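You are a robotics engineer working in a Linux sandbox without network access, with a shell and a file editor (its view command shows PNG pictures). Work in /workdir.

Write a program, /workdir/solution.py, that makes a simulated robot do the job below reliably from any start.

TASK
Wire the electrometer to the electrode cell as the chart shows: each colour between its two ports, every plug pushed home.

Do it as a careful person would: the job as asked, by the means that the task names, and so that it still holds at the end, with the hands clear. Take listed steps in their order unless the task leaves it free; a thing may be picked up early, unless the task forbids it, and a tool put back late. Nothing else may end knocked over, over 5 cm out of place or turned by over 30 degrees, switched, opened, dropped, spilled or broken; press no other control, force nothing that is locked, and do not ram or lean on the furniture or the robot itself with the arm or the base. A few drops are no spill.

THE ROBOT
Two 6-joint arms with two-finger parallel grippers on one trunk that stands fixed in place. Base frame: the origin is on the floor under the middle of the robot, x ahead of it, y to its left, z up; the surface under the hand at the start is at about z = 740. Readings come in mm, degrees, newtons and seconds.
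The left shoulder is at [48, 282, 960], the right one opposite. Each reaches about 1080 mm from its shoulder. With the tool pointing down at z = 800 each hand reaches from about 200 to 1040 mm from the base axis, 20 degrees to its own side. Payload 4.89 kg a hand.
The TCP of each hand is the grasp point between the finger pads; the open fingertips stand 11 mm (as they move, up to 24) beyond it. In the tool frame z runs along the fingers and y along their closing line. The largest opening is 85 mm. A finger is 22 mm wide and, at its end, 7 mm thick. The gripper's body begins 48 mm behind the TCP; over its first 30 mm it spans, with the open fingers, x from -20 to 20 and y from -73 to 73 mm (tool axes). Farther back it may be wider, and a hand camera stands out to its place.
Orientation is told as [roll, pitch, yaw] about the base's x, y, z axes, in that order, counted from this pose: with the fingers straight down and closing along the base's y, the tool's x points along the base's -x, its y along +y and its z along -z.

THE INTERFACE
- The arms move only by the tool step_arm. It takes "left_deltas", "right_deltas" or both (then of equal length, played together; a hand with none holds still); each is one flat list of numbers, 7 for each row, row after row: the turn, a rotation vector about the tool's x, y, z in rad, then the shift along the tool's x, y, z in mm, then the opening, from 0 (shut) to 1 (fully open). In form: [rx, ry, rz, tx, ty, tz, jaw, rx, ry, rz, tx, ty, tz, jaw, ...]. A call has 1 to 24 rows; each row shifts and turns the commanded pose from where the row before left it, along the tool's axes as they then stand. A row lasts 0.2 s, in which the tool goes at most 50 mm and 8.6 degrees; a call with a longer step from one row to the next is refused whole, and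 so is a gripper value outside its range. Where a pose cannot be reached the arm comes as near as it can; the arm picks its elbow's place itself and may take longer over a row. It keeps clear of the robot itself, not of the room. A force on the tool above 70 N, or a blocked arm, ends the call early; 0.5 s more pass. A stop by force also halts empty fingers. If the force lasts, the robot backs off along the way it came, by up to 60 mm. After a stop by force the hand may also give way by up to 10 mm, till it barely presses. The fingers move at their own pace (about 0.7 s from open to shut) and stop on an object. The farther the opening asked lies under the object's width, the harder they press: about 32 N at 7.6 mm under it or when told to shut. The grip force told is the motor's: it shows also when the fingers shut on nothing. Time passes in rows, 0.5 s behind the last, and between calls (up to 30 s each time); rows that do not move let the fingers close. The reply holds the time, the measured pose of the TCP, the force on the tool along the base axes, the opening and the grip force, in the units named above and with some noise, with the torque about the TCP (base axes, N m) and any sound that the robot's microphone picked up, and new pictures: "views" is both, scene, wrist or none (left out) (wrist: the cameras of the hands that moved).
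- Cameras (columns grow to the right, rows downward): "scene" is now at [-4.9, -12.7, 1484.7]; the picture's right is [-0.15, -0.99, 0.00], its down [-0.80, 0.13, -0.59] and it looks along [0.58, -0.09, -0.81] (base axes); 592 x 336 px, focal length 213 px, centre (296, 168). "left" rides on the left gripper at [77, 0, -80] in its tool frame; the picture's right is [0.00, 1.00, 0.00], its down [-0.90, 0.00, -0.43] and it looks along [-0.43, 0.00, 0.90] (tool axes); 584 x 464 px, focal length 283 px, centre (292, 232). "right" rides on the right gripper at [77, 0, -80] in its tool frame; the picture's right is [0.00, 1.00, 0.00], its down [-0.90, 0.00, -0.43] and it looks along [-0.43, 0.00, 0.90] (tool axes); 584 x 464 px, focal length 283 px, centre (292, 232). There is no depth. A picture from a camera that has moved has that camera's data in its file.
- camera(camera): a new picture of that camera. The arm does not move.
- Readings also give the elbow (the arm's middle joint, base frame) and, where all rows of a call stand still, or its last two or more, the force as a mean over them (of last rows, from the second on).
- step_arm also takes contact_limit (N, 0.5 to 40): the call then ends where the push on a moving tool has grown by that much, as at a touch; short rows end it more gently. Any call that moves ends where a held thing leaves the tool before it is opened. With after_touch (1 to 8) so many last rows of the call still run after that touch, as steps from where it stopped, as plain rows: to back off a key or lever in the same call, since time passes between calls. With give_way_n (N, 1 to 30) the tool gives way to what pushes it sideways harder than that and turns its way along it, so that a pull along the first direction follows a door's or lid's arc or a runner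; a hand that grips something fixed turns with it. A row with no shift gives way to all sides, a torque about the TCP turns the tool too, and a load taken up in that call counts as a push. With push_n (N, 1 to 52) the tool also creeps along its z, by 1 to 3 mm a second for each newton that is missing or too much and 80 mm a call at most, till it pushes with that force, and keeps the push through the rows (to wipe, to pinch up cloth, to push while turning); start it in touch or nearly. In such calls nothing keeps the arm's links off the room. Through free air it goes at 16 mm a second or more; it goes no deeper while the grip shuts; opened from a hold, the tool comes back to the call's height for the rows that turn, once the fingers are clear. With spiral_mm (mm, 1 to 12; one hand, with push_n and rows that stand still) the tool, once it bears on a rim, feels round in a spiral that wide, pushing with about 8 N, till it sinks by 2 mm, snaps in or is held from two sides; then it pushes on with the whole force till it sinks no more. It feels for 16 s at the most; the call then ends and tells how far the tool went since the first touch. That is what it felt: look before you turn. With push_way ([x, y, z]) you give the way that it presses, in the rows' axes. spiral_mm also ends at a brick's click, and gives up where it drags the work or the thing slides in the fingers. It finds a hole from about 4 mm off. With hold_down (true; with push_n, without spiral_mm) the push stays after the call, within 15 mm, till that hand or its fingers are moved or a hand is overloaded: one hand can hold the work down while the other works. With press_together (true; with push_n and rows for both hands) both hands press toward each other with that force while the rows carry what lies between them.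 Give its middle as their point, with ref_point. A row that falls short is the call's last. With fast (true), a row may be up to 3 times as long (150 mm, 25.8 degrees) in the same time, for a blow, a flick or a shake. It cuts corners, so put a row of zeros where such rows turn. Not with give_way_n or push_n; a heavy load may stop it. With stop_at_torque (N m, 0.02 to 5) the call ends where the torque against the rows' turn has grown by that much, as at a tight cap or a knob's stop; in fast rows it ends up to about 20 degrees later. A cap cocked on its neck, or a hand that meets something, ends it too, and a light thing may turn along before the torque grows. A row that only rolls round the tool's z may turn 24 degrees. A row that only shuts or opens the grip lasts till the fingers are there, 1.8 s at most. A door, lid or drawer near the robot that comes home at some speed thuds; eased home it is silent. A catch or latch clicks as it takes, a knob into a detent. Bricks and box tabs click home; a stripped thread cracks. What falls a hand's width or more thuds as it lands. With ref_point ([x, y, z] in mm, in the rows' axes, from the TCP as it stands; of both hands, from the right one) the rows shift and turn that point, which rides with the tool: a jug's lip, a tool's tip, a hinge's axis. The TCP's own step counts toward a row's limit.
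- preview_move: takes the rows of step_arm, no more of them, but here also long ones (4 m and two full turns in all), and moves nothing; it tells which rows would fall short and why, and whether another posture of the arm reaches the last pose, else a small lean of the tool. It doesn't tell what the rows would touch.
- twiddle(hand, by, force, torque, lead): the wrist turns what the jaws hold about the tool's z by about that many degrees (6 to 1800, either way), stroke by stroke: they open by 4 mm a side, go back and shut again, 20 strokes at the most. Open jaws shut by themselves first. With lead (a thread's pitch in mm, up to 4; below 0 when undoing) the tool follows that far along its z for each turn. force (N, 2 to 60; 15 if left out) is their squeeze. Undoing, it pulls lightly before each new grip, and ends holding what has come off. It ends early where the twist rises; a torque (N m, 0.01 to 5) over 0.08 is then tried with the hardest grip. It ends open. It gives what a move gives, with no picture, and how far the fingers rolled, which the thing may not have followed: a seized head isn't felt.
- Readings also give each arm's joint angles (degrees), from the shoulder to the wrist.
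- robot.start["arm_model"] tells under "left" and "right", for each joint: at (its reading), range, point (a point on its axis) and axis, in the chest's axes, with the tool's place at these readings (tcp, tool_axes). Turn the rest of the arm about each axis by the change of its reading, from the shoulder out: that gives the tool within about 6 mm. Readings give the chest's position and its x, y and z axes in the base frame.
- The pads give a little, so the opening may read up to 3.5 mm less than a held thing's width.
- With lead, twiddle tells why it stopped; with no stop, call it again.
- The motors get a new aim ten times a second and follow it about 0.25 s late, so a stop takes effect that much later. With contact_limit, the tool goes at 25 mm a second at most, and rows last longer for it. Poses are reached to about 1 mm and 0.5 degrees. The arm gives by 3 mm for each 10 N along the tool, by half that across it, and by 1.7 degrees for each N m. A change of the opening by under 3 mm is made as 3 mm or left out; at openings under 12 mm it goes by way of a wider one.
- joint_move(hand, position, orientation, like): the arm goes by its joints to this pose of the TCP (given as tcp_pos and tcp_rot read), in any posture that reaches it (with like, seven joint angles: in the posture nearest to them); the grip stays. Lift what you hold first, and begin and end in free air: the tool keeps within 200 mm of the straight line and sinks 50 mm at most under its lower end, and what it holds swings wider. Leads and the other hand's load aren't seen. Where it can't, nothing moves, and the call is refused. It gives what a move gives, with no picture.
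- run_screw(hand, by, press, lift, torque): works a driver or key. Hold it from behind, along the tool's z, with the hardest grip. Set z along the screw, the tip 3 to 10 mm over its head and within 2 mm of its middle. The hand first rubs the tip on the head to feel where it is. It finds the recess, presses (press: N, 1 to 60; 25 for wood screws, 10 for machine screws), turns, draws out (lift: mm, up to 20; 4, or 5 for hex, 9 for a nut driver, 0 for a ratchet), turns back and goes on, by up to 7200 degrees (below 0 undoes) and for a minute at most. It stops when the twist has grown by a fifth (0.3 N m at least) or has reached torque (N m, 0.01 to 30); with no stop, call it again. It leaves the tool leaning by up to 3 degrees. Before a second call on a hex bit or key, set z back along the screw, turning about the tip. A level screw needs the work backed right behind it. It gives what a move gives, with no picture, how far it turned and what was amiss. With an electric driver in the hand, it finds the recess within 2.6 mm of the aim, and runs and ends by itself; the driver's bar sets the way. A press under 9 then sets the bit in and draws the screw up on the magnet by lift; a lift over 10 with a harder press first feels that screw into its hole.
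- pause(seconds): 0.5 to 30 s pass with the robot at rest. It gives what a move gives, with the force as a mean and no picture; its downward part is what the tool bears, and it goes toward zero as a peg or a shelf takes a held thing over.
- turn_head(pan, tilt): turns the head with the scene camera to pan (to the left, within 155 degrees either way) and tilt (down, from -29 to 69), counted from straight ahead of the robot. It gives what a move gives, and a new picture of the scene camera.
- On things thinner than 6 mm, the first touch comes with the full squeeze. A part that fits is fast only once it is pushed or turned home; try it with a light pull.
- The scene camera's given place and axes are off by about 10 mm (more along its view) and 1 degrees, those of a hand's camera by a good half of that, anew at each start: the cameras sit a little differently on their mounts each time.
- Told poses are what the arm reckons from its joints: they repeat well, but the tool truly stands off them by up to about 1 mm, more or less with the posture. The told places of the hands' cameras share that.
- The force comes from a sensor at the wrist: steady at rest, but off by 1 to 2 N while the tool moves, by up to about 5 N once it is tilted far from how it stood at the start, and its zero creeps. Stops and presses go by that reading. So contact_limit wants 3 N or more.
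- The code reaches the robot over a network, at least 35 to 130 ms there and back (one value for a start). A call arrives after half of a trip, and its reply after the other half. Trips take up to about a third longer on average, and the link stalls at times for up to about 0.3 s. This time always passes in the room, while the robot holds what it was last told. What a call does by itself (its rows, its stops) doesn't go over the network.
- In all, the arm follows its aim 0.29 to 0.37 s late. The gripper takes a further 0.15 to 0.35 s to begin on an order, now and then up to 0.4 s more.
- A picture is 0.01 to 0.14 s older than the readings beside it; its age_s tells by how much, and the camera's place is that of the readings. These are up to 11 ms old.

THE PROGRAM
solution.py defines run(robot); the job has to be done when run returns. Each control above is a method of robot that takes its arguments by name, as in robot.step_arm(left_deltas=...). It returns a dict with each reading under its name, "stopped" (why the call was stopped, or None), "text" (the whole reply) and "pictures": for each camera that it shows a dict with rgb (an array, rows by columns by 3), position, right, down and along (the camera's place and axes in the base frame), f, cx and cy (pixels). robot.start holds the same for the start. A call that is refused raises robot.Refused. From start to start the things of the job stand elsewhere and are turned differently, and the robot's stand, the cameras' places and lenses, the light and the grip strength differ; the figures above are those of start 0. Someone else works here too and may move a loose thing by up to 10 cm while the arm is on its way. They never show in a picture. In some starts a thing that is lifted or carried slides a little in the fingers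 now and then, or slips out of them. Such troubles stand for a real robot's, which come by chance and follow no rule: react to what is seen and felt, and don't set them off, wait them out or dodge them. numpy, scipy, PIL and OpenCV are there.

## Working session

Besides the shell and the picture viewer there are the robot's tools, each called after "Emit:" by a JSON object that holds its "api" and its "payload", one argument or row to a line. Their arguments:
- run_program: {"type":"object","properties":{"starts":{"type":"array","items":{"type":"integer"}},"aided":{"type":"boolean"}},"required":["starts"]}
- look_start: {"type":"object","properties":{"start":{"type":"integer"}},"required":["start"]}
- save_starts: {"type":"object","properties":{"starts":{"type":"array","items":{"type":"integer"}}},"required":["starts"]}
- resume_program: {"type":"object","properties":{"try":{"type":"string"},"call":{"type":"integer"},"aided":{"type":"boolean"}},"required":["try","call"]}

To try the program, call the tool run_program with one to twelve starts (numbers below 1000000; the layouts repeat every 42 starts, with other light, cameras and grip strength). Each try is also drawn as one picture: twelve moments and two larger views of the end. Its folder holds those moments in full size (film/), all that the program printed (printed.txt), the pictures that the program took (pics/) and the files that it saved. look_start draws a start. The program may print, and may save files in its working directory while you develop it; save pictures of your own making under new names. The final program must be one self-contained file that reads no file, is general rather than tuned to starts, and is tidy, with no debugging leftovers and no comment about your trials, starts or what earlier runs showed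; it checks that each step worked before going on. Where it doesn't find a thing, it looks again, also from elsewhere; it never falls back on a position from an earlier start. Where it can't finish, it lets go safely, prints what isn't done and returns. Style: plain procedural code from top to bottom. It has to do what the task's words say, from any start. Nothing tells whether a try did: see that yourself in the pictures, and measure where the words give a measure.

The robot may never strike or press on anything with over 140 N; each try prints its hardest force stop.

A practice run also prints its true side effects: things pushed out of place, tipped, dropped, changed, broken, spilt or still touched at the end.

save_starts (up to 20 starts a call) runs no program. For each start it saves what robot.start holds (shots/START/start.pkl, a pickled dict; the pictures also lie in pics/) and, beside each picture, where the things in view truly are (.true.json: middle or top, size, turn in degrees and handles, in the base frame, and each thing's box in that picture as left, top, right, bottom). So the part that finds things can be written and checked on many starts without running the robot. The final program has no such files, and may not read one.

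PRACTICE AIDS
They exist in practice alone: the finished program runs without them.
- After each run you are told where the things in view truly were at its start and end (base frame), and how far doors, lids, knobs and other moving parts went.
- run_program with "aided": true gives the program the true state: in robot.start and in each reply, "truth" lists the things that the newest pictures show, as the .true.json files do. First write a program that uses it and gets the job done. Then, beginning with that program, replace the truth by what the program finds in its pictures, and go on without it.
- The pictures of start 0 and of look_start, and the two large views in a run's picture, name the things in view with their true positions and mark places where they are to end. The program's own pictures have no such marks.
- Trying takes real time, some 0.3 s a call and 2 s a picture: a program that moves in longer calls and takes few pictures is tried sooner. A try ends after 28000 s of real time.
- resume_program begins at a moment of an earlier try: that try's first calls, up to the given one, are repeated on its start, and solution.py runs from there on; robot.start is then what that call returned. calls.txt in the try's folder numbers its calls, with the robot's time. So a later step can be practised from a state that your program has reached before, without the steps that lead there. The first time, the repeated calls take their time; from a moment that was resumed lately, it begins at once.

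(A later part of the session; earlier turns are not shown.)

```bash
cd /workdir && cat src/f_plan.py
```

```text
# ---------------------------------------------------------------- planning

def fixed_obstacles():
    """Points on the boxes, on the cell's lid and knob, and on the apparatus to the left."""
    def block(xs, ys, zs):
        return np.array(list(product(xs, ys, zs)), float)

    fronts = np.r_[np.arange(-BOX_END, -26, 8), np.arange(27, BOX_END + 1, 8)]
    return np.vstack([block([0], fronts, [15, 35, 55, 68, 78]), block([20, 45, 70], fronts[::2], [78]),
                      block([10, 45], np.arange(-165, -100, 15), [90]), block([30, 50], [-145, -125], [106]),
                      block(np.arange(-150, 40, 10), [403], [8, 20]), block(np.arange(-150, 40, 15), [432], [45, 75]),
                      block(np.arange(-70, 40, 15), [408], np.arange(40, 260, 25))])


OBSTACLES = fixed_obstacles()


def obstacles_near(s, place, but=None):
    """Points on all that the hand must not touch near a place, apart from one plug."""
    lengths, widths = np.arange(-24.0, 17, 8), [-PLUG_RADIUS, 0, PLUG_RADIUS]
    parts = [along_plug(seat(s, port), 0, np.arange(-48.0, 17, 8), widths) for port in s.gaps]
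    parts += [along_plug(plug.place, plug.yaw, lengths, widths) for plug in s.loose if plug is not but]
    points = np.vstack([OBSTACLES] + [part.reshape(-1, 3) + rise * Z for part in parts for rise in (0, 4)])
    return points[np.linalg.norm((points - place)[:, :2], axis=1) < 160]


def clearance(pose, opening, points):
    """About how far the hand and its camera stay from these points."""
    x, y, z = ((points - pose[:3]) @ tool_axes(*pose[3:])).T
    back = FINGERTIP - z
    depth, width = hand_size(back, opening)
    hand = np.max([np.abs(x) - depth, 0.85 * (np.abs(y) - width), -back], axis=0)
    camera = np.max([np.abs(x - 65) - 40, np.abs(y) - 25, z + 60], axis=0)
    return np.minimum(hand, camera).min(initial=50.0)


def make_grip(s, place, yaw, tilt, roll, radius, lift, points):
    """A grip on a round thing lying at this place, with the fingertips lift above the bench; None if it collides.

    Its cost tells how doubtful it is, its cover how far the fingertips reach past the thing's axis.
    """
    fingers = tool_axes(yaw, tilt, roll)[:, 2]
    tips = lift + 11 * abs(np.sin(np.radians(tilt))) + (radius + 7) * abs(np.sin(np.radians(roll)))
    cover = (tips - radius) / fingers[2]
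    pose = np.r_[place + (cover - FINGERTIP) * fingers, yaw, tilt, roll]
    opening = GRIP_OPENING - 2 * (PLUG_RADIUS - radius)
    room = clearance(pose, opening, points)
    if room < 0.5:
        return None
    widths = np.arange(radius + 2.5, opening / 2 + 9, 1.5)
    footprints = along_plug(place, yaw, np.arange(-12.0, 13, 2), np.r_[-widths, widths])
    in_the_way = sample(s.clutter if lift < 2 * CORD_RADIUS else s.lumps, footprints).max()
    cost = 70 * np.clip(4 * in_the_way - 1, 0, 1) + 2 * max(0.0, 4 - room)
    for failed in s.failed:
        cost += 8 * (np.linalg.norm(pose[:3] - failed[:3]) < 20) + 25 * (np.abs(pose[:3] - failed[:3]).max() < 2.5)
    return SimpleNamespace(pose=pose, opening=opening, cover=cover, cost=cost, lift=lift)


def foreign_colour(s, colour, points):
    return max(sample(tint, points).max() for name, tint in s.tints.items() if name != colour)


def plug_grips(s, plug):
    """The ways to take a plug by its body, the best first; a firm one will do for pushing it home."""
    points, grips = obstacles_near(s, plug.place, plug), []
    leans = [(8, 0, 0.3), (0, 0, 0.3), (0, 0, 4.3)] + [(0, roll, 0.0) for roll in (-25, -20, -15, -10, -5, 5, 10, 15, 20, 25)]
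    for offset in (-6, -1, -11, 6, -16):
        place = plug.place + offset * heading(plug.yaw)
        crossed = foreign_colour(s, plug.colour, along_plug(place, plug.yaw, np.arange(-13.0, 14, 2), [-3, 3])) > 0.4
        for tilt, roll, lift in leans:
            grip = make_grip(s, place, plug.yaw, tilt, roll, PLUG_RADIUS, lift, points)
            if grip:
                grip.firm = grip.cover > 3 and -12 < offset < (0 if tilt else -5)
                grip.cost += 70 * crossed + 0.5 * abs(offset + 6) + 3 * max(0.0, 5 - grip.cover) + (tilt == 0)
                grips.append(grip)
    return sorted(grips, key=lambda grip: grip.cost)


def cord_grips(s, colour, path):
    """The ways to take a cord that runs along this path; each tells its length along it and the yaw back to its start."""
    grips = []
    for step, (place, yaw) in list(enumerate(path))[2:60:2]:
        if foreign_colour(s, colour, along_plug(place, yaw, np.arange(-12.0, 13, 2))) > 0.4 or place[0] < BENCH_EDGE + 8:
            continue
        points = obstacles_near(s, place)
        for turn, roll in product((180, 0), (0, -8, 8)):
            grip = make_grip(s, place, yaw + turn, 0, roll, CORD_RADIUS, -0.5, points)
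            if grip:
                grip.length, grip.forward = 5.0 * (step + 1), wrap(yaw + 180)
                grip.cost += 0.12 * grip.length + abs(roll) + (turn == 0)
                grips.append(grip)
    return grips


def first_reachable(s, grips):
    """The first grip that the arm can reach, with its pose turned as the wrist has to."""
    for grip, turn in product(grips[:12], (0, 7, -7)):
        pose = within_reach(s, grip.pose + (0, 0, 0, turn, 0, 0))
        if pose is not None and within_reach(s, drawn_back(pose, HOVER)) is not None:
            grip.pose = pose
            return grip
    return None


def hindrance(s, port, plug):
    """The trouble that this plug would make in this port: hiding plugs near the panels, or crossing its own cord."""
    cost = abs(PORT_Y[port] - plug.place[1]) / 40
    for other in s.loose:
        if other is not plug:
            x, y, _ = other.place
            cost += np.interp(-x, [80, 110], [1, 0]) * np.interp(abs(y - PORT_Y[port]), [30, 70], [45, 0])
            other_is_left = (other.place - plug.place) @ heading(plug.yaw + 90) > 0
            cost += 10 * (other.colour == plug.colour and other_is_left == (PORT_Y[port] > 0))
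    return cost


def urgency(s, plug):
    """Low for plugs to be taken soon: first those of a lead that could be swept off the bench, then those near the panels."""
    anchored = any(s.wiring[port] == plug.colour for port in s.gaps)
    outermost = max(-other.place[0] for other in s.loose if other.colour == plug.colour)
    if not anchored and outermost > 160:
        return np.interp(outermost, [160, 220], [-8, -20])
    return np.interp(-plug.place[0], [30, 90, 110, 190, 225], [0, 6, 24, 24, 5]) - 6 * anchored


def free_spot(s, colour, place, yaws, least, handle=0.0):
    """A clear place, no nearer than least to this one, and one of the yaws for a plug held handle mm behind its middle."""
    crowding = blur(s.clutter + 3 * s.lumps, 4)
    spots = np.array(list(product(np.arange(-190.0, -95, 10), np.arange(-330.0, 340, 15), [PLUG_RADIUS])))
    distances = np.linalg.norm(spots - place, axis=1)
    costs = 0.4 * distances + 0.3 * np.abs(spots[:, 0] + 125) + 1000 * (distances < least)
    for port in s.gaps:
        costs += 1000 * (s.wiring[port] == colour) * (np.linalg.norm(spots - seat(s, port), axis=1) > CORD_LENGTH - 110)
    options = []
    for yaw in yaws:
        hands = spots - handle * heading(yaw)
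        astray = np.linalg.norm(hands - hands.clip((BENCH_EDGE + 10, -380, 0), (-70, 350, 10)), axis=1)
        around = along_plug(np.zeros(3), yaw, np.arange(-40.0, 41, 10), [-20, -10, 0, 10, 20]).reshape(-1, 3)
        crowd = sample(crowding, spots[:, None] + around).mean(axis=1)
        options += zip(costs + 1200 * crowd + 5 * astray + 0.2 * abs(yaw - yaws[0]), spots, [yaw] * len(spots))
    options.sort(key=lambda option: option[0])
    for _, spot, yaw in options[:30]:
        if within_reach(s, [*spot[:2], 25, yaw, 0, 0]) is not None:
            return spot, yaw
    return options[0][1:]


def lost_cord(s, colour):
    """The cord of a plug that does not show, traced back from where it was last seen."""
    ends = [(plug.place, plug.yaw) for plug in s.loose if plug.colour == colour]
    ends += [(onto(min(s.charts, key=lambda c: abs(c.eye[1] - PORT_Y[port])), seat(s, port)), 0.0)
             for port in s.gaps if s.wiring[port] == colour]
    if ends:
        path = trace_cord(s, colour, ends[0][0] + RELIEF_END * heading(ends[0][1]), ends[0][1] + 180)
    else:
        _, _, _, (column, row) = cv2.minMaxLoc(blur(s.tints[colour], 2))
        start = np.r_[MAP_CORNER + (row, column), CORD_RADIUS]
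        path = max((trace_cord(s, colour, start, yaw) for yaw in range(0, 360, 45)), key=len)
    return [(place, yaw + 180) for place, yaw in path[::-1]]


def cord_step(s, colour, end, path, cost, rise):
    """The step, if there is one, that moves the end of a lead by the cord along this path."""
    grip = first_reachable(s, sorted(cord_grips(s, colour, path), key=lambda grip: grip.cost))
    return [(cost + grip.cost, pull_cord, (colour, end, grip, rise))] if grip else []


def list_steps(s):
    """All that could be done next, as (cost, action, its arguments)."""
    steps = [(30 * s.setbacks[port] - 50, push_again, (port,)) for port, gap in s.gaps.items() if gap > s.allowed[port]]
    for plug in s.loose:
        ports = [port for port, colour in s.wiring.items() if colour == plug.colour and port not in s.gaps]
        grips, cost = plug_grips(s, plug), urgency(s, plug)
        firm, best = first_reachable(s, [grip for grip in grips if grip.firm]), first_reachable(s, grips)
        if firm:
            steps += [(cost + firm.cost + hindrance(s, port, plug) + 8 * s.setbacks[port], connect, (plug, firm, port))
                      for port in ports]
        if best:
            steps.append((max(cost, 0) + best.cost + 20, shift_plug, (plug, best)))
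        if not best or best.cost > 25:
            path = trace_cord(s, plug.colour, plug.place + RELIEF_END * heading(plug.yaw), plug.yaw + 180)
            steps += cord_step(s, plug.colour, plug.place, path, max(cost, 0) + 42, 35)
    for colour in COLOURS:
        if sum(plug.colour == colour for plug in s.loose) + sum(s.wiring[port] == colour for port in s.gaps) < 2:
            path = lost_cord(s, colour)
            steps += cord_step(s, colour, path[0][0], path, 90, 100) if path else []
    return steps
```

```bash
cd /workdir && cat src/g_act.py src/z_run.py src/harness.py
```

```text
# ---------------------------------------------------------------- handling the leads

def close_on(s, grip):
    """Lower the open fingers onto a grip and shut them; returns whether they got down."""
    down = move(s, drawn_back(grip.pose, HOVER), grip.pose, opening=grip.opening, pace=6, touching=True, contact_limit=10)
    if not down and s.pose[2] > grip.pose[2] + 4.5:
        return False
    move(s, grip.pose if down else drawn_back(s.pose, 0.5), opening=0, rest=2, touching=True)
    return True


def holds_plug(s):
    return 11.0 < grip_width(s) < 14.3


def let_go(s, opening=GRIP_OPENING):
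    move(s, s.pose, opening=opening, rest=2, touching=True)


def take_plug(s, plug, grip, firm):
    """Look at the plug again from close by, grip it and draw it from under any cord; returns whether it is held."""
    look_from(s, drawn_back(grip.pose, HOVER), GRIP_OPENING)
    chart = map_bench(s.view)
    seen = fit_plug(chart, plug.colour, plug.place, plug.yaw)
    note(s, "hover", colour=plug.colour, was=(plug.place, plug.yaw), now=(seen.place, seen.yaw), score=seen.score)
    if seen.score < 0.55:
        s.failed.append(grip.pose)
        return False
    plug.place, plug.yaw = seen.place, seen.yaw
    merge_maps(s, s.charts + [chart])
    better = first_reachable(s, [other for other in plug_grips(s, plug) if other.firm or not firm])
    if not better or better.cost > grip.cost + 40 or abs(better.pose[3] - grip.pose[3]) > 30:
        s.failed.append(grip.pose)
        return False
    note(s, "grip", pose=better.pose, cost=better.cost, cover=better.cover)
    if not (close_on(s, better) and holds_plug(s)):
        s.failed.append(better.pose)
        let_go(s)
        return False
    place, axes = hand_place(s)
    s.held = SimpleNamespace(offset=axes.T @ (plug.place - place) * (1, 0, 1), tilt=better.pose[4], grip=better.pose)
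    withdrawn = s.pose + np.r_[4 * Z - 42 * heading(plug.yaw), 0, 0, 0]
    over_pin = sample(s.clutter, along_plug(plug.place, plug.yaw, np.arange(23.0, PIN_END, 2), [-5, 5])).max(axis=0).min() > 0.45
    over_body = foreign_colour(s, plug.colour, along_plug(plug.place, plug.yaw, np.arange(0.0, 24, 2))) > 0.4
    if (over_pin or over_body) and clearance(withdrawn, GRIP_OPENING, obstacles_near(s, withdrawn[:3], plug)) > 0:
        move(s, s.pose + np.r_[4 * Z, 0, 0, 0], withdrawn, pace=12)
    return holds_plug(s)


def holding_pose(s, place, yaw):
    """The pose of the hand that brings the held plug to this place and yaw."""
    return np.r_[place - tool_axes(yaw, s.held.tilt, 0) @ s.held.offset, yaw, s.held.tilt, 0]


def carry(s, place, yaw, **options):
    """Lift the held plug over the others, and bring it to this place and yaw."""
    goal = holding_pose(s, place, yaw)
    turned = within_reach(s, goal)
    goal = goal if turned is None else turned
    height = goal[2] + CARRY_HEIGHT - place[2]
    lifted = drawn_back(s.pose, height - s.pose[2])
    clear = np.r_[min(lifted[0], -60), lifted[1], height, lifted[3], goal[4:]]
    arrived = move(s, lifted, clear, np.r_[goal[:2], height, goal[3:]], goal, pace=32, **options)
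    return arrived and holds_plug(s)


def lay_down(s, colour, place, yaw):
    """Put the held plug down at a clear spot."""
    spot, yaw = free_spot(s, colour, place, np.clip(yaw, -90, 90) * np.array([1, 0.6, 0.2]), 25)
    note(s, "lay", spot=spot, turn=yaw)
    if carry(s, spot + 8 * Z, yaw) or grip_width(s) > 3:
        move(s, np.r_[s.pose[:2], holding_pose(s, spot, yaw)[2] + 0.5, s.pose[3:]], pace=6, contact_limit=5)
    let_go(s)


def shift_plug(s, plug, grip):
    """Move a plug that is awkward to take, or in the way, to a clear spot."""
    if take_plug(s, plug, grip, firm=False):
        s.failed.append(s.held.grip)
        lay_down(s, plug.colour, plug.place, plug.yaw)


def pull_cord(s, colour, end, grip, rise):
    """Draw a plug that cannot be taken into the open by its cord: back along the cord, then up and to a clear spot."""
    s.failed.append(grip.pose)
    look_from(s, drawn_back(grip.pose, HOVER), grip.opening)
    note(s, "cord", pose=grip.pose, length=grip.length)
    if close_on(s, grip) and grip_width(s) > 1.5:
        handle = grip.length - RELIEF_END
        spot, yaw = free_spot(s, colour, end, grip.forward + np.array([0, -30, 30, -60, 60]), 50, handle)
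        note(s, "lay", spot=spot, turn=yaw)
        low = drawn_back(s.pose, 6)
        drawn = low - np.r_[45 * heading(grip.forward), 0, 0, 0]
        if clearance(drawn, 4, obstacles_near(s, drawn[:3])) < 0 or drawn[0] > max(low[0], -60):
            drawn = low
        high = drawn_back(drawn, rise)
        high[0] = min(high[0], -70)
        goal = (spot - handle * heading(yaw)).clip((BENCH_EDGE + 10, -380, 0), (-80, 350, 10))
        goal = np.r_[goal[:2], low[2], low[3] + yaw - grip.forward, 0, 0]
        if not move(s, low, drawn, high, np.r_[goal[:2], high[2], goal[3:]], goal, pace=6, contact_limit=8):
            move(s, np.r_[s.pose[:2], min(s.pose[2], FINGERTIP + 50), s.pose[3:]], pace=6, contact_limit=8)
    let_go(s, grip.opening)


def push_home(s, port, slant, rest_force):
    """Push the held plug, whose pin is in the port, till it snaps in; returns whether it went home."""
    s.heard = []
    for beyond in (4, 7, 10):
        went = move(s, holding_pose(s, seat(s, port) + slant + beyond * X, 0), pace=5, touching=True, contact_limit=34)
        gap = holding_pose(s, seat(s, port), 0)[0] - hand_place(s)[0][0]
        note(s, "push", gap=gap, force=hand_force(s) - rest_force, heard=list(s.heard))
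        if s.heard or not went or (rest_force - hand_force(s))[0] > 28:
            break
    return any("snap" in sound for sound in s.heard) or gap < 1


def release(s):
    """Stop pushing and open the fingers."""
    place, _ = hand_place(s)
    move(s, np.r_[place - 0.5 * X, s.pose[3:]], opening=GRIP_OPENING, rest=3, touching=True)


def connect(s, plug, grip, port):
    """Take a plug from the bench and push it home in its port."""
    if not take_plug(s, plug, grip, firm=True):
        return let_go(s) if s.opening == 0 else None
    before = seat(s, port) - (PIN_END - BODY_END + 8) * X
    if carry(s, before, 0, rest=2, trim=0.9, look=True):
        note(s, "inhand", held=s.held.__dict__, port=port, colour=plug.colour)
        rest_force = hand_force(s)
        for aside, up in SEARCH:
            slant = np.array([0.0, aside, up])
            back = np.r_[holding_pose(s, before, 0)[0], s.pose[1:]]
            move(s, back, holding_pose(s, before + slant, 0), holding_pose(s, before + slant + 14 * X, 0),
                 pace=7, rest=1, touching=True)
            note(s, "probe", slant=slant, force=hand_force(s) - rest_force)
            if not holds_plug(s):
                break
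            if (rest_force - hand_force(s))[0] < 10.5 and push_home(s, port, slant, rest_force):
                s.gaps[port], s.allowed[port] = 0.0, HOME_GAP
                return release(s)
        move(s, np.r_[holding_pose(s, before, 0)[0] - 15, s.pose[1:]], pace=10)
    s.setbacks[port] += 1
    if grip_width(s) > 3:
        return lay_down(s, plug.colour, before, 0.0)
    return let_go(s)


def push_again(s, port):
    """Take hold of a plug that stands out of its port, and push it home."""
    s.setbacks[port] += 1
    place = seat(s, port) - s.gaps[port] * X
    pose = np.r_[place - 6 * X + (4.5 - FINGERTIP) * tool_axes(0, 8, 0)[:, 2], 0, 8, 0]
    look_from(s, drawn_back(pose, HOVER), GRIP_OPENING)
    rest_force = hand_force(s)
    if close_on(s, SimpleNamespace(pose=pose, opening=GRIP_OPENING)) and holds_plug(s):
        s.held = SimpleNamespace(offset=tool_axes(*pose[3:]).T @ (place - pose[:3]), tilt=pose[4])
        push_home(s, port, np.zeros(3), rest_force)
        if not s.heard and (rest_force - hand_force(s))[0] > 15 and s.gaps[port] < 8:
            s.allowed[port] = s.gaps[port] + 2
    release(s)


# ---------------------------------------------------------------- the job

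def open_ports(s):
    return [port for port in s.wiring if s.gaps.get(port, np.inf) > s.allowed[port]]


def wire_up(s):
    """Look, do the most promising step, and so on till every plug is seen to be home."""
    idle = 0
    for _ in range(ROUNDS):
        survey(s, aside=(0, 40, -40)[idle % 3])
        if not open_ports(s):
            return
        steps = list_steps(s)
        idle = 0 if steps else idle + 1
        if idle > 3:
            break
        if steps:
            cost, action, arguments = min(steps, key=lambda step: step[0])
            note(s, "step", action=action.__name__, cost=cost, what=arguments, steps=steps)
            action(s, *arguments)
    raise Stuck("no way was found to go on")


def run(robot):
    s = SimpleNamespace(robot=robot, reply=robot.start, mount=np.zeros(6), heard=[],
                        wiring={}, gaps={}, loose=[], failed=[], setbacks=[0] * len(PORT_Y), allowed=[HOME_GAP] * len(PORT_Y))
    find_bench(s)
    calibrate(s)
    note(s, "cal")
    read_chart(s)
    print(s.wiring)
    wire_up(s)
    print("All ten plugs are home.")


# ======== development harness
import pickle, time, traceback
LOG=[]
def _short(v):
    if isinstance(v,SimpleNamespace):
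        if hasattr(v,'colour'): return '%s@%s/%.0f'%(v.colour,v.place[:2].round().astype(int).tolist(),v.yaw)
        return 'grip(c%.0f t%.0f r%.0f l%.0f)'%(v.cost,v.pose[4],v.pose[5],v.lift)
    if isinstance(v,np.ndarray): return str(v.round(1).tolist())
    if isinstance(v,(tuple,list)): return '('+' '.join(_short(x) for x in v)+')'
    if isinstance(v,(float,np.floating)): return '%.2f'%v
    if callable(v): return v.__name__
    return str(v)
TXT=open('notes.txt','w')
def note(s,tag,**kw):
    if tag=='step':
        kw['steps']=[_short(x) for x in sorted(kw['steps'],key=lambda x:x[0])[:12]]; kw['what']=_short(kw['what'])
        kw['loose']=[(p.colour,p.place.copy(),p.yaw,p.score) for p in s.loose]; kw['gaps']=dict(s.gaps); kw['failed']=list(s.failed); kw['setbacks']=list(s.setbacks); kw['wiring']=s.wiring
    print(CALLS[0],'t%.0f'%s.reply['t'],tag,*['%s=%s'%(k,_short(v)) for k,v in kw.items() if k not in('steps','loose','failed','wiring','held','setbacks','gaps')],file=TXT,flush=True)
    LOG.append(dict(kind='note',tag=tag,call=CALLS[0],origin=s.origin.copy(),yaw=s.yaw,mount=s.mount.copy(),ports=getattr(s,'ports',None),pic=LAST[0],**kw))
CALLS=[0]; LAST=[None]
class Spy:
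    def __init__(self,robot):
        self._r=robot; self.start=robot.start; self.Refused=robot.Refused
        LOG.append(dict(kind='start',reply=self._slim(robot.start)))
    def _slim(self,r):
        r=dict(r)
        if r.get('pictures'):
            r['pictures']={k:{**v,'rgb':cv2.imencode('.png',np.asarray(v['rgb']))[1]} for k,v in r['pictures'].items()}
            LAST[0]=len(LOG)
        return r
    def __getattr__(self,name):
        def call(**kw):
            r=getattr(self._r,name)(**kw); CALLS[0]+=1
            LOG.append(dict(kind='call',name=name,call=CALLS[0],args=kw,reply=self._slim(r)))
            return r
        return call
_run=run
def run(robot):
    t0=time.time()
    try:
        _run(Spy(robot))
    finally:
        pickle.dump(LOG,open('log.pkl','wb'))
        print('real %.0f cpu %.0f'%(time.time()-t0,time.process_time()))
```

```bash
cd /workdir && ls runs; cat brief.sh; cat steps.py; cat lg.py; cat calls.py; cat ed.py; for r in 27 25 20; do echo == $r; sh brief.sh runs/011_start$r 170; done
```

```text
002_start2
004_start2
005_start2
006_start2
007_start2
008_start27
008_start7
008_start8
009_start13
009_start14
009_start20
009_start23
009_start25
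009_start3
009_start9
010_start3
011_start20
011_start25
011_start27
# one line per step
grep -v -E " gap | survey| inhand| chart| cal" runs/$1/notes.txt | sed -E 's/ was=.*score=/ s/; s/colour=[a-z]+//; s/pose=\[[^]]*\]//; s/action=//; s/what=//; s/slant=\[0.0, /[/; s/force=\[([-0-9.]+),[^]]*\]/F\1/; s/heard=//; s/heard: //; s/cost=([-0-9]+)\.[0-9]+/c\1/; s/cover=/cv/' | awk '{ if($3=="step"){printf "\n%s %s",$1,$2; s=4} else s=3; for(i=s;i<=NF;i++) printf " %s",$i; printf " |"}' | cut -c1-${2:-260}; echo
from lg import *
L=load(sys.argv[1]); lo,hi=(int(sys.argv[2]),int(sys.argv[3])) if len(sys.argv)>3 else (0,9999)
ims=[]; sv=[]; st=1.6
def panel(sv,n):
    o={}
    for m in sv[-2:]:
        v=view(L,m); o[v.eye[1]>0]=S.flatten(v,v.rgb,[30,430,6.5],-st*S.Y,-st*S.X,(520,185))
    k=int(430/st); im=bgr(np.hstack([o.get(True,o.get(False))[:,:k],o.get(False,o.get(True))[:,k:]]))
    P=lambda p:(int((430-p[1])/st),int((30-p[0])/st))
    if n:
        for c,p,yaw,sc in n['loose']: cv2.circle(im,P(p),3,(255,0,255),1); cv2.circle(im,P(p+24*S.heading(yaw)),1,(255,0,255),-1)
        cv2.putText(im,'%d %s %s'%(n['call'],n['action'],n['what'][:52]),(2,180),0,.36,(0,0,0),3);cv2.putText(im,'%d %s %s'%(n['call'],n['action'],n['what'][:52]),(2,180),0,.36,(255,255,255),1)
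    return im
for n in notes(L):
    if n['tag']=='survey': sv.append(n)
    if n['tag']=='step' and n['action']!='push_again' and lo<=n['call']<=hi: ims.append(panel(sv,n))
if hi==9999: ims.append(panel(sv,None))
mont(ims,'v/a.png',3,1)
import pickle, cv2, glob, numpy as np, importlib, sys
from types import SimpleNamespace as NS
from mont import mont
import solution as S
def load(run):
    return pickle.load(open(glob.glob(f'/workdir/runs/{run}')[0]+'/log.pkl','rb'))
def pic(L,i,cam='left'):
    p=dict(L[i]['reply']['pictures'][cam]); p['rgb']=cv2.imdecode(p['rgb'],1); return p
def state(n): return NS(origin=n['origin'],yaw=n['yaw'],mount=n['mount'],ports=n['ports'],hand='left')
def view(L,n,i=None):
    i=n['pic'] if i is None else i
    s=state(n); v=S.make_view(s,pic(L,i),n['mount'])
    while 'left_tcp_pos' not in L[i].get('reply',{}): i-=1
    s.reply=L[i]['reply']; v.hidden=S.finger_mask(s,v); return v
def notes(L,tag=None): return [e for e in L if e['kind']=='note' and (tag is None or e['tag']==tag)]
def bgr(im):
    im=np.clip(im,0,255).astype('u1')
    return np.ascontiguousarray(im[...,::-1]) if im.ndim==3 else cv2.cvtColor(im,cv2.COLOR_GRAY2BGR)
def truths(L,n):
    T={}
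    for e in L:
        if e is n: break
        for t in (e.get('reply') or {}).get('truth') or []:
            if 'plug' in t['name']: T[(t['name'].split()[0],tuple(t['centre']))]=S.spin(-n['yaw'])@(np.array(t['centre'])-n['origin'])
    return [(k[0],v) for k,v in T.items()]
from lg import *
L=load(sys.argv[1]); a,b=int(sys.argv[2]),int(sys.argv[3])
n=notes(L)[-1]
for e in L:
    if e['kind']=='note' and a<=e['call']<=b: print('   NOTE',e['tag'])
    if e['kind']=='call' and a<=e['call']<=b:
        r=e['reply']
        if 'left_tcp_pos' not in r: print(e['call'],e['name']); continue
        p=S.spin(-n['yaw'])@(np.array(r['left_tcp_pos'])-n['origin']); ro=r['left_tcp_rot']
        print(e['call'],r['t'],p.round(1),'y%.1f t%.1f r%.1f'%(S.wrap(ro[2]-n['yaw']),-ro[1],ro[0]),'F',(S.spin(-n['yaw'])@r['left_wrist_force']).round(1),'w',r['left_grip_width'],('J',r['left_joint angles']) if len(sys.argv)>4 else '',[l[:200] for l in r['text'].split('\n') if not l.startswith(('left','right','chest','head ','t:','pictures'))] or '')
def sub(p,a,b):
    t=open(p).read(); assert a in t,(p,a); open(p,'w').write(t.replace(a,b,1))
def between(p,a,b,new):
    t=open(p).read(); i=t.index(a); j=t.index(b,i) if b else len(t); open(p,'w').write(t[:i]+new+t[j:])
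H='src/a_head.py'; G='src/b_geom.py'; C='src/c_find.py'; D='src/d_chart.py'; E='src/e_see.py'; F='src/f_plan.py'; A='src/g_act.py'; R='src/z_run.py'
== 27

== 25

== 20
grep: runs/runs/011_start27/notes.txt: No such file or directory
grep: runs/runs/011_start25/notes.txt: No such file or directory
grep: runs/runs/011_start20/notes.txt: No such file or directory
```

```bash
cd /workdir && for r in 27 25 20; do echo == $r; sh brief.sh 011_start$r 200; done
```

```text
== 27

14 t41 connect c-1 (green@[-173, 17]/71 grip(c1 t0 r5 l0) 0) | hover s0.96 | grip c1 cv5.34 | probe [0.0, 0.0] F-3.5 | push gap=-0.32 F-11.8 (snap) |
24 t69 connect c18 (white@[-72, -74]/97 grip(c1 t0 r-5 l0) 9) | hover s0.87 | grip c1 cv5.34 | probe [0.0, 0.0] F-2.6 | push gap=-1.43 F-9.0 (snap) |
33 t96 connect c14 (yellow@[-74, 52]/-85 grip(c1 t8 r0 l0) 7) | hover s0.98 | grip c0 cv4.71 | probe [0.0, 0.0] F-1.2 | push gap=-1.12 F-9.4 (snap) |
42 t123 shift_plug c29 (white@[-36, -69]/98 grip(c10 t0 r-20 l0)) | hover s0.91 | grip c14 cv2.00 | lay spot=[-100.0, 15.0, 6.5] turn=90.00 |
50 t148 connect c14 (white@[-102, -1]/92 grip(c1 t8 r0 l0) 3) | hover s0.90 | grip c0 cv4.71 | probe [0.0, 0.0] F-2.0 | push gap=-1.42 F-9.4 (snap) |
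59 t176 connect c31 (blue@[-136, 345]/85 grip(c2 t0 r-5 l0) 2) | hover s0.94 | grip c3 cv5.34 | probe [0.0, 0.0] F-2.3 | push gap=0.22 F-12.3 (snap) |
69 t204 connect c-2 (red@[-181, 156]/-87 grip(c15 t0 r-15 l0) 1) | hover s0.99 | grip c20 cv3.11 | probe [0.0, 0.0] F-1.6 | push gap=-1.16 F-9.1 (snap) |
78 t230 shift_plug c34 (blue@[-106, 318]/85 grip(c1 t8 r0 l0)) | hover s0.95 | grip c1 cv4.71 | lay spot=[-180.0, 300.0, 6.5] turn=84.64 |
86 t254 shift_plug c38 (blue@[-182, 301]/112 grip(c1 t8 r0 l0)) | hover s0.96 | grip c0 cv4.71 | lay spot=[-190.0, 210.0, 6.5] turn=90.00 |
95 t280 shift_plug c49 (blue@[-166, 279]/100 grip(c11 t0 r0 l4)) | hover s0.90 | grip c14 cv4.71 | lay spot=[-100.0, 285.0, 6.5] turn=90.00 |
103 t305 shift_plug c32 (blue@[-103, 283]/78 grip(c1 t8 r0 l0)) | hover s0.94 | grip c0 cv4.71 | lay spot=[-110.0, 330.0, 6.5] turn=15.63 |
111 t328 shift_plug c39 (blue@[-112, 331]/44 grip(c1 t0 r0 l0)) | hover s0.95 | grip c1 cv6.20 | lay spot=[-100.0, 285.0, 6.5] turn=43.73 |
120 t353 shift_plug c37 (blue@[-100, 286]/43 grip(c9 t8 r0 l0)) | hover s0.93 | grip c8 cv4.71 | lay spot=[-100.0, 330.0, 6.5] turn=8.69 |
128 t375 shift_plug c35 (blue@[-100, 329]/29 grip(c7 t0 r0 l0)) | hover s0.95 | grip c6 cv4.71 | lay spot=[-100.0, 270.0, 6.5] turn=28.84 |
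137 t399 shift_plug c42 (blue@[-96, 286]/33 grip(c17 t0 r0 l0)) | hover s0.95 | grip c15 cv5.34 | lay spot=[-100.0, 330.0, 6.5] turn=32.68 |
146 t423 shift_plug c51 (blue@[-99, 329]/41 grip(c23 t0 r0 l4)) | hover s0.85 | grip c23 cv2.20 | lay spot=[-140.0, 30.0, 6.5] turn=8.42 |
155 t449 connect c10 (red@[-235, 261]/77 grip(c1 t0 r0 l0) 8) | hover s0.97 | grip c1 cv6.20 | probe [0.0, 0.0] F-14.1 | probe [0.0, -3.0] F-3.6 | push gap=7.46 F-33.6 () | probe [0.0, 3.0] F-9.2 | pu
177 t503 shift_plug c39 (yellow@[-20, -56]/-55 grip(c19 t0 r25 l0)) | hover s0.98 |
180 t516 shift_plug c43 (blue@[-106, 41]/-84 grip(c9 t0 r0 l4)) | hover s0.78 | grip c11 cv2.20 | lay spot=[-130.0, -150.0, 6.5] turn=-50.17 |
188 t541 connect c31 (red@[-40, -181]/-43 grip(c37 t0 r5 l0) 8) | hover s0.98 |
191 t554 connect c33 (red@[-40, -181]/-43 grip(c39 t0 r15 l0) 8) | hover s0.98 |
194 t567 shift_plug c39 (green@[-189, 207]/28 grip(c1 t0 r0 l0)) | hover s0.96 | grip c1 cv6.20 | lay spot=[-130.0, 270.0, 6.5] turn=28.22 |
203 t591 shift_plug c38 (green@[-130, 270]/32 grip(c1 t8 r0 l0)) | hover s0.95 | grip c0 cv4.71 | lay spot=[-170.0, 330.0, 6.5] turn=31.69 |
211 t614 shift_plug c38 (green@[-172, 328]/61 grip(c1 t8 r0 l0)) | hover s0.95 | grip c0 cv4.71 | lay spot=[-120.0, 285.0, 6.5] turn=61.39 |
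219 t637 shift_plug c41 (green@[-120, 286]/47 grip(c3 t0 r-10 l0)) | hover s0.96 | grip c3 cv4.22 | lay spot=[-180.0, 330.0, 6.5] turn=46.12 |
228 t663 shift_plug c43 (yellow@[-22, -57]/-49 grip(c23 t0 r20 l0)) | hover s0.99 | grip c38 cv0.88 |
234 t682 pull_cord c43 (yellow [-21.9, -56.9, 6.5] grip(c2 t0 r0 l-0) 35) | cord length=15.00 | lay spot=[-130.0, -150.0, 6.5] turn=-43.95 |
243 t711 connect c3 (red@[-65, -181]/-58 grip(c6 t0 r10 l0) 8) | hover s0.95 |
246 t724 connect c12 (red@[-65, -181]/-58 grip(c15 t0 r15 l0) 8) | hover s0.95 |
249 t738 connect c22 (red@[-65, -181]/-58 grip(c25 t0 r5 l0) 8) | hover s0.97 |
252 t752 connect c37 (green@[-181, 327]/65 grip(c9 t8 r0 l0) 6) | hover s0.95 | grip c8 cv4.71 | probe [0.0, 0.0] F-4.0 | push gap=-0.38 F-13.8 (snap) |
261 t780 connect c35 (red@[-62, -182]/-56 grip(c39 t0 r15 l0) 8) | hover s0.96 | grip c78 cv5.34 | probe [0.0, 0.0] F-12.4 | probe [0.0, -3.0] F-7.5 | push gap=5.64 F-28.9 () | probe [0.0, 3.0] F-6.3 
283 t830 shift_plug c47 (blue@[-195, -70]/-52 grip(c12 t0 r0 l4)) | hover s0.92 | grip c9 cv2.20 |
290 t848 shift_plug c47 (yellow@[-127, -186]/-85 grip(c9 t0 r0 l4)) | hover s0.95 | grip c9 cv2.20 | lay spot=[-160.0, -285.0, 6.5] turn=-85.04 |
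298 t873 connect c24 (blue@[-195, -70]/-53 grip(c9 t0 r-5 l0) 5) | hover s0.92 | grip c13 cv5.34 | lay spot=[-160.0, 195.0, 6.5] turn=0.00 |
307 t899 connect c33 (blue@[-159, 203]/15 grip(c1 t8 r0 l0) 5) | hover s0.93 | grip c0 cv4.71 |
314 t918 connect c43 (blue@[-160, 203]/15 grip(c11 t0 r-10 l0) 5) | hover s0.94 | grip c9 cv5.34 | probe [0.0, 0.0] F-2.4 | push gap=-0.36 F-12.7 (snap) |
324 t946 shift_plug c44 (yellow@[-156, -274]/-87 grip(c7 t8 r0 l0)) | hover s0.97 | grip c6 cv4.71 | lay spot=[-120.0, -330.0, 6.5] turn=-88.39 |
332 t969 connect c27 (yellow@[-126, -309]/-73 grip(c1 t8 r0 l0) 4) | hover s0.98 | grip c0 cv4.71 | probe [0.0, 0.0] F-1.8 | push gap=-1.56 F-9.9 (snap) |
341 t993 connect c23 (red@[-73, -181]/-44 grip(c25 t0 r5 l0) 8) | hover s0.97 | grip c43 cv5.34 | probe [0.0, 0.0] F-3.0 | push gap=-0.75 F-10.0 (snap) |

== 25

14 t38 connect c-12 (red@[-169, 54]/-88 grip(c1 t0 r-5 l0) 1) | hover s0.97 | grip c4 cv5.34 | probe [0.0, 0.0] F-4.8 | push gap=1.13 F-19.7 (snap) |
23 t62 connect c-2 (green@[-171, -34]/73 grip(c1 t0 r-5 l0) 0) | hover s0.95 | grip c1 cv5.34 | probe [0.0, 0.0] F-4.2 | push gap=0.35 F-15.6 (snap) |
33 t87 connect c17 (white@[-66, -91]/106 grip(c1 t0 r-5 l0) 9) | hover s0.92 | grip c8 cv5.34 | probe [0.0, 0.0] F-3.3 | push gap=-0.52 F-14.0 (snap) |
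42 t112 shift_plug c20 (green@[-82, -30]/-21 grip(c1 t8 r0 l0)) | hover s0.95 | grip c0 cv4.71 | lay spot=[-110.0, -75.0, 6.5] turn=-4.18 |
50 t130 shift_plug c24 (yellow@[-62, 22]/-68 grip(c1 t8 r0 l0)) | hover s0.97 | grip c7 cv5.34 | lay spot=[-120.0, -150.0, 6.5] turn=-67.91 |
58 t152 connect c31 (blue@[-145, 282]/80 grip(c3 t8 r0 l0) 2) | hover s0.94 | grip c10 cv4.22 | probe [0.0, 0.0] F-3.8 | push gap=0.74 F-18.7 (snap) |
67 t176 shift_plug c33 (white@[-32, -81]/104 grip(c13 t0 r-25 l0)) | hover s0.85 | grip c27 cv2.00 | lay spot=[-100.0, 0.0, 6.5] turn=90.00 |
75 t200 connect c26 (yellow@[-117, -148]/-74 grip(c1 t8 r0 l0) 7) | hover s0.97 | grip c3 cv4.71 | probe [0.0, 0.0] F-3.9 | push gap=-0.35 F-12.9 (snap) |
84 t224 connect c16 (white@[-54, -17]/80 grip(c1 t0 r-5 l0) 3) | hover s0.84 | grip c1 cv5.34 | probe [0.0, 0.0] F-13.7 | probe [0.0, -3.0] F-15.0 | probe [0.0, 3.0] F-3.4 | push gap=6.07 F-32.5 () | 
104 t269 shift_plug c29 (white@[-31, 83]/41 grip(c9 t0 r-10 l0)) | hover s0.98 | grip c10 cv4.22 | lay spot=[-180.0, -180.0, 6.5] turn=42.34 |
112 t291 connect c32 (blue@[-109, 282]/88 grip(c1 t8 r0 l0) 5) | hover s0.93 | grip c0 cv4.71 | probe [0.0, 0.0] F-4.0 | push gap=0.18 F-15.5 (snap) |
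121 t316 connect c31 (white@[-196, -123]/106 grip(c1 t8 r0 l0) 3) | hover s0.89 | grip c0 cv4.71 | probe [0.0, 0.0] F-3.5 | push gap=0.26 F-15.7 (snap) |
130 t342 pull_cord c49 (green [-37.5, -205.4, 6.5] grip(c7 t0 r0 l-0) 35) | cord length=15.00 | lay spot=[-150.0, -165.0, 6.5] turn=-48.18 |
138 t367 connect c33 (green@[-168, -193]/-86 grip(c1 t8 r0 l0) 6) | hover s0.90 | grip c0 cv4.71 | probe [0.0, 0.0] F-15.6 | probe [0.0, -3.0] F-14.9 | probe [0.0, 3.0] F-5.7 | push gap=7.80 F6.5 () |
160 t415 shift_plug c38 (green@[-147, 152]/71 grip(c1 t8 r0 l0)) | hover s0.93 | grip c0 cv4.71 | lay spot=[-140.0, 225.0, 6.5] turn=71.09 |
168 t437 shift_plug c38 (green@[-137, 217]/66 grip(c1 t8 r0 l0)) | hover s0.93 | grip c0 cv4.71 | lay spot=[-110.0, 285.0, 6.5] turn=65.81 |
176 t457 shift_plug c38 (green@[-120, 252]/55 grip(c1 t8 r0 l0)) | hover s0.93 | grip c0 cv4.71 | lay spot=[-170.0, 285.0, 6.5] turn=54.96 |
184 t478 shift_plug c38 (green@[-175, 248]/71 grip(c1 t8 r0 l0)) | hover s0.94 | grip c0 cv4.71 | lay spot=[-130.0, 225.0, 6.5] turn=70.55 |
192 t499 shift_plug c40 (red@[-102, -121]/-29 grip(c9 t0 r0 l4)) | hover s0.95 | grip c11 cv2.20 |
198 t516 shift_plug c46 (green@[-130, 224]/68 grip(c9 t8 r0 l0)) | hover s0.93 | grip c8 cv4.71 | lay spot=[-170.0, 240.0, 6.5] turn=67.81 |
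206 t538 shift_plug c46 (green@[-167, 239]/70 grip(c9 t8 r0 l0)) | hover s0.93 | grip c8 cv4.71 | lay spot=[-130.0, 225.0, 6.5] turn=69.72 |
214 t559 shift_plug c55 (green@[-129, 223]/69 grip(c17 t0 r5 l0)) | hover s0.95 | grip c17 cv6.20 | lay spot=[-130.0, 285.0, 6.5] turn=41.56 |
223 t582 shift_plug c38 (green@[-141, 250]/61 grip(c1 t8 r0 l0)) | hover s0.93 | grip c0 cv4.71 | lay spot=[-110.0, 315.0, 6.5] turn=60.50 |
231 t602 shift_plug c41 (green@[-127, 269]/57 grip(c3 t0 r-10 l0)) | hover s0.94 | grip c3 cv4.22 | lay spot=[-110.0, 330.0, 6.5] turn=33.60 |
240 t626 shift_plug c37 (green@[-106, 255]/48 grip(c4 t0 r0 l0)) | hover s0.95 | grip c3 cv6.20 | lay spot=[-130.0, 300.0, 6.5] turn=47.27 |
249 t649 shift_plug c46 (green@[-137, 270]/58 grip(c9 t8 r0 l0)) | hover s0.93 | grip c8 cv4.71 | lay spot=[-100.0, 255.0, 6.5] turn=57.66 |
257 t670 shift_plug c37 (green@[-100, 253]/56 grip(c9 t8 r0 l0)) | hover s0.93 | grip c8 cv4.71 | lay spot=[-140.0, 300.0, 6.5] turn=55.31 |
265 t691 shift_plug c51 (green@[-146, 269]/61 grip(c14 t0 r-10 l0)) | hover s0.94 | grip c13 cv4.22 | lay spot=[-110.0, 255.0, 6.5] turn=60.26 |
274 t713 pull_cord c59 (yellow [-8.6, 27.2, 6.5] grip(c17 t0 r0 l-0) 35) | cord length=145.00 | lay spot=[-100.0, -45.0, 6.5] turn=-40.85 |
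282 t738 pull_cord c51 (red [-64.0, -146.4, 6.5] grip(c10 t0 r0 l-0) 35) | cord length=15.00 | lay spot=[-130.0, -210.0, 6.5] turn=-58.47 |
290 t762 connect c19 (red@[-128, -212]/-64 grip(c1 t8 r0 l0) 8) | hover s0.94 | grip c3 cv4.71 | probe [0.0, 0.0] F-2.8 | push gap=-0.29 F-13.2 (snap) |
299 t784 connect c51 (green@[-112, 242]/64 grip(c17 t8 r0 l0) 6) | hover s0.94 | grip c16 cv4.71 | probe [0.0, 0.0] F-3.5 | push gap=0.21 F-16.1 (snap) |
308 t806 pull_cord c52 (yellow [-56.1, 70.1, 6.5] grip(c10 t0 r0 l-0) 35) | cord length=85.00 | lay spot=[-140.0, 135.0, 6.5] turn=60.36 |
316 t829 shift_plug c51 (yellow@[-101, 166]/59 grip(c21 t0 r0 l4)) | hover s0.96 | grip c5 cv4.71 | lay spot=[-160.0, 210.0, 6.5] turn=57.85 |
325 t850 connect c22 (yellow@[-160, 210]/60 grip(c1 t8 r0 l0) 4) | hover s0.95 | grip c0 cv4.71 | probe [0.0, 0.0] F-3.0 | push gap=0.10 F-16.0 (snap) |

== 20

14 t38 connect c-11 (red@[-178, 64]/-78 grip(c4 t8 r0 l0) 1) | hover s0.95 |
17 t51 connect c-4 (green@[-179, -54]/79 grip(c1 t8 r0 l0) 0) | hover s0.94 | grip c3 cv4.71 | probe [0.0, 0.0] F-4.2 | push gap=0.28 F-13.9 (snap) |
26 t76 connect c1 (red@[-178, 64]/-78 grip(c17 t0 r-10 l0) 1) | hover s0.97 |
29 t88 connect c8 (white@[-69, -83]/88 grip(c1 t8 r0 l0) 9) | hover s0.91 | grip c2 cv4.71 | probe [0.0, 0.0] F-2.3 | push gap=-0.87 F-13.0 (snap) |
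38 t114 connect c9 (green@[-79, -21]/-16 grip(c1 t8 r0 l0) 6) | hover s0.95 | grip c0 cv4.71 | probe [0.0, 0.0] F-3.5 | push gap=-0.81 F-11.2 (snap) |
48 t139 connect c10 (red@[-181, 63]/-78 grip(c26 t0 r-10 l0) 1) | hover s0.98 | grip c61 cv4.22 | probe [0.0, 0.0] F-2.3 | push gap=-1.21 F-9.3 (snap) |
57 t164 connect c18 (white@[-104, -130]/82 grip(c1 t8 r0 l0) 3) | hover s0.85 | grip c0 cv4.71 | probe [0.0, 0.0] F-1.4 | push gap=-1.38 F-10.3 (snap) |
66 t189 connect c25 (blue@[-87, 314]/91 grip(c5 t0 r10 l0) 2) | hover s0.96 | grip c6 cv4.22 | probe [0.0, 0.0] F-4.2 | push gap=-0.01 F-12.7 (snap) |
76 t215 shift_plug c38 (blue@[-117, 310]/85 grip(c1 t8 r0 l0)) | hover s0.90 | grip c0 cv4.71 | lay spot=[-180.0, 315.0, 6.5] turn=85.20 |
84 t237 shift_plug c38 (blue@[-181, 316]/89 grip(c1 t8 r0 l0)) | hover s0.90 | grip c0 cv4.71 | lay spot=[-110.0, 300.0, 6.5] turn=88.82 |
92 t260 shift_plug c42 (blue@[-109, 300]/88 grip(c6 t8 r0 l0)) | hover s0.92 | grip c5 cv4.71 | lay spot=[-150.0, 330.0, 6.5] turn=87.59 |
100 t283 shift_plug c38 (blue@[-151, 330]/88 grip(c1 t8 r0 l0)) | hover s0.90 | grip c0 cv4.71 | lay spot=[-110.0, 300.0, 6.5] turn=88.19 |
108 t304 pull_cord c45 (yellow [-49.7, 4.7, 6.5] grip(c2 t0 r0 l-0) 35) | cord length=15.00 | lay spot=[-100.0, -15.0, 6.5] turn=-51.11 |
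116 t330 connect c19 (yellow@[-101, -17]/-56 grip(c1 t8 r0 l0) 7) | hover s0.97 | grip c0 cv4.71 | probe [0.0, 0.0] F-2.8 | push gap=-1.23 F-11.7 (snap) |
125 t353 shift_plug c33 (yellow@[-25, 18]/-79 grip(c13 t0 r25 l0)) | hover s0.95 |
128 t364 shift_plug c43 (yellow@[-25, 18]/-79 grip(c24 t0 r25 l0)) | hover s0.95 |
131 t377 connect c44 (blue@[-107, 303]/79 grip(c17 t8 r0 l0) 5) | hover s0.90 | grip c16 cv4.71 | probe [0.0, 0.0] F-4.7 | push gap=0.19 F-16.7 (snap) |
140 t401 pull_cord c56 (yellow [-0.5, 13.6, 6.5] grip(c14 t0 r0 l-0) 35) | cord length=115.00 | lay spot=[-120.0, -135.0, 6.5] turn=-49.21 |
149 t431 shift_plug c60 (yellow@[-128, 23]/68 grip(c22 t0 r0 l4)) | hover s0.95 | grip c15 cv2.20 | lay spot=[-150.0, 240.0, 6.5] turn=66.61 |
157 t452 connect c23 (yellow@[-160, 233]/113 grip(c1 t8 r0 l0) 4) | hover s0.96 | grip c0 cv4.71 | probe [0.0, 0.0] F-3.0 | push gap=0.09 F-13.9 (snap) |
166 t477 connect c77 (red@[-225, 42]/60 grip(c73 t8 r0 l0) 8) | hover s0.90 | grip c73 cv4.71 |
171 t492 connect c86 (red@[-224, 42]/59 grip(c81 t8 r0 l0) 8) | hover s0.89 | grip c106 cv4.71 |
176 t507 connect c94 (red@[-223, 42]/57 grip(c89 t8 r0 l0) 8) | hover s0.89 | grip c114 cv4.71 |
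181 t521 connect c103 (red@[-223, 42]/56 grip(c97 t8 r0 l0) 8) | hover s0.88 |
184 t530 shift_plug c125 (red@[-222, 42]/57 grip(c106 t0 r-5 l0)) | hover s0.90 | grip c107 cv4.22 | lay spot=[-120.0, 90.0, 6.5] turn=54.73 |
193 t553 connect c25 (red@[-129, 82]/53 grip(c1 t8 r0 l0) 8) | hover s0.81 | grip c1 cv4.71 | probe [0.0, 0.0] F-14.0 | probe [0.0, -3.0] F-13.7 | probe [0.0, 3.0] F-14.6 | probe [3.0, 0.0] F-13.3 | p
212 t593 connect c29 (red@[-120, -153]/-7 grip(c3 t8 r0 l0) 8) | hover s0.93 | grip c3 cv4.71 | probe [0.0, 0.0] F-2.8 | push gap=-0.72 F-12.7 (snap) |
```

```bash
cd /workdir && sh brief.sh 011_start27 900 | grep -E "^(155|261) "; sh brief.sh 011_start25 900 | grep -E "^(84|138) "; sh brief.sh 011_start20 900 | grep -E "^(193) "; python3 steps.py 011_start20 60 220
```

```text
155 t449 connect c10 (red@[-235, 261]/77 grip(c1 t0 r0 l0) 8) | hover s0.97 | grip c1 cv6.20 | probe [0.0, 0.0] F-14.1 | probe [0.0, -3.0] F-3.6 | push gap=7.46 F-33.6 () | probe [0.0, 3.0] F-9.2 | push gap=10.05 F-37.8 () | probe [3.0, 0.0] F-0.0 | push gap=7.76 F-31.6 () | probe [-3.0, 0.0] F-0.2 | push gap=5.95 F-26.2 () | push gap=4.45 F-29.8 () | probe [0.0, -6.0] F-0.3 | push gap=3.35 F-20.3 () | push gap=1.85 F-23.8 () | push gap=-0.05 F-25.9 () |
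261 t780 connect c35 (red@[-62, -182]/-56 grip(c39 t0 r15 l0) 8) | hover s0.96 | grip c78 cv5.34 | probe [0.0, 0.0] F-12.4 | probe [0.0, -3.0] F-7.5 | push gap=5.64 F-28.9 () | probe [0.0, 3.0] F-6.3 | push gap=9.64 F-37.4 () | probe [3.0, 0.0] F-0.5 | push gap=7.64 F-32.9 () | probe [-3.0, 0.0] F-0.1 | push gap=6.24 F-27.8 () | push gap=4.64 F-30.3 () | probe [0.0, -6.0] F-0.2 | push gap=2.24 F-17.5 () | push gap=1.44 F-22.0 () | push gap=-1.06 F-24.8 () |
84 t224 connect c16 (white@[-54, -17]/80 grip(c1 t0 r-5 l0) 3) | hover s0.84 | grip c1 cv5.34 | probe [0.0, 0.0] F-13.7 | probe [0.0, -3.0] F-15.0 | probe [0.0, 3.0] F-3.4 | push gap=6.07 F-32.5 () | probe [3.0, 0.0] F-0.7 | push gap=4.80 F-28.5 () | probe [-3.0, 0.0] F-1.2 | push gap=4.58 F-28.2 () | probe [0.0, -6.0] F-0.9 | push gap=4.09 F-27.3 () | push gap=0.69 F-26.2 () | push gap=-2.35 F-25.2 () |
138 t367 connect c33 (green@[-168, -193]/-86 grip(c1 t8 r0 l0) 6) | hover s0.90 | grip c0 cv4.71 | probe [0.0, 0.0] F-15.6 | probe [0.0, -3.0] F-14.9 | probe [0.0, 3.0] F-5.7 | push gap=7.80 F6.5 () | probe [3.0, 0.0] F-0.1 | push gap=12.19 F-2.2 () | probe [-3.0, 0.0] F-0.4 | push gap=11.26 F-1.6 () | probe [0.0, -6.0] F-0.2 | push gap=9.64 F-0.8 () | probe [0.0, 6.0] F-0.1 | push gap=8.44 F-2.3 () | lay spot=[-140.0, 150.0, 6.5] turn=0.00 |
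193 t553 connect c25 (red@[-129, 82]/53 grip(c1 t8 r0 l0) 8) | hover s0.81 | grip c1 cv4.71 | probe [0.0, 0.0] F-14.0 | probe [0.0, -3.0] F-13.7 | probe [0.0, 3.0] F-14.6 | probe [3.0, 0.0] F-13.3 | probe [-3.0, 0.0] F-12.7 | probe [0.0, -6.0] F-13.2 | probe [0.0, 6.0] F-1.8 | push gap=3.53 F-27.9 () | push gap=1.90 F-30.3 () | lay spot=[-110.0, -150.0, 6.5] turn=0.00 |
```

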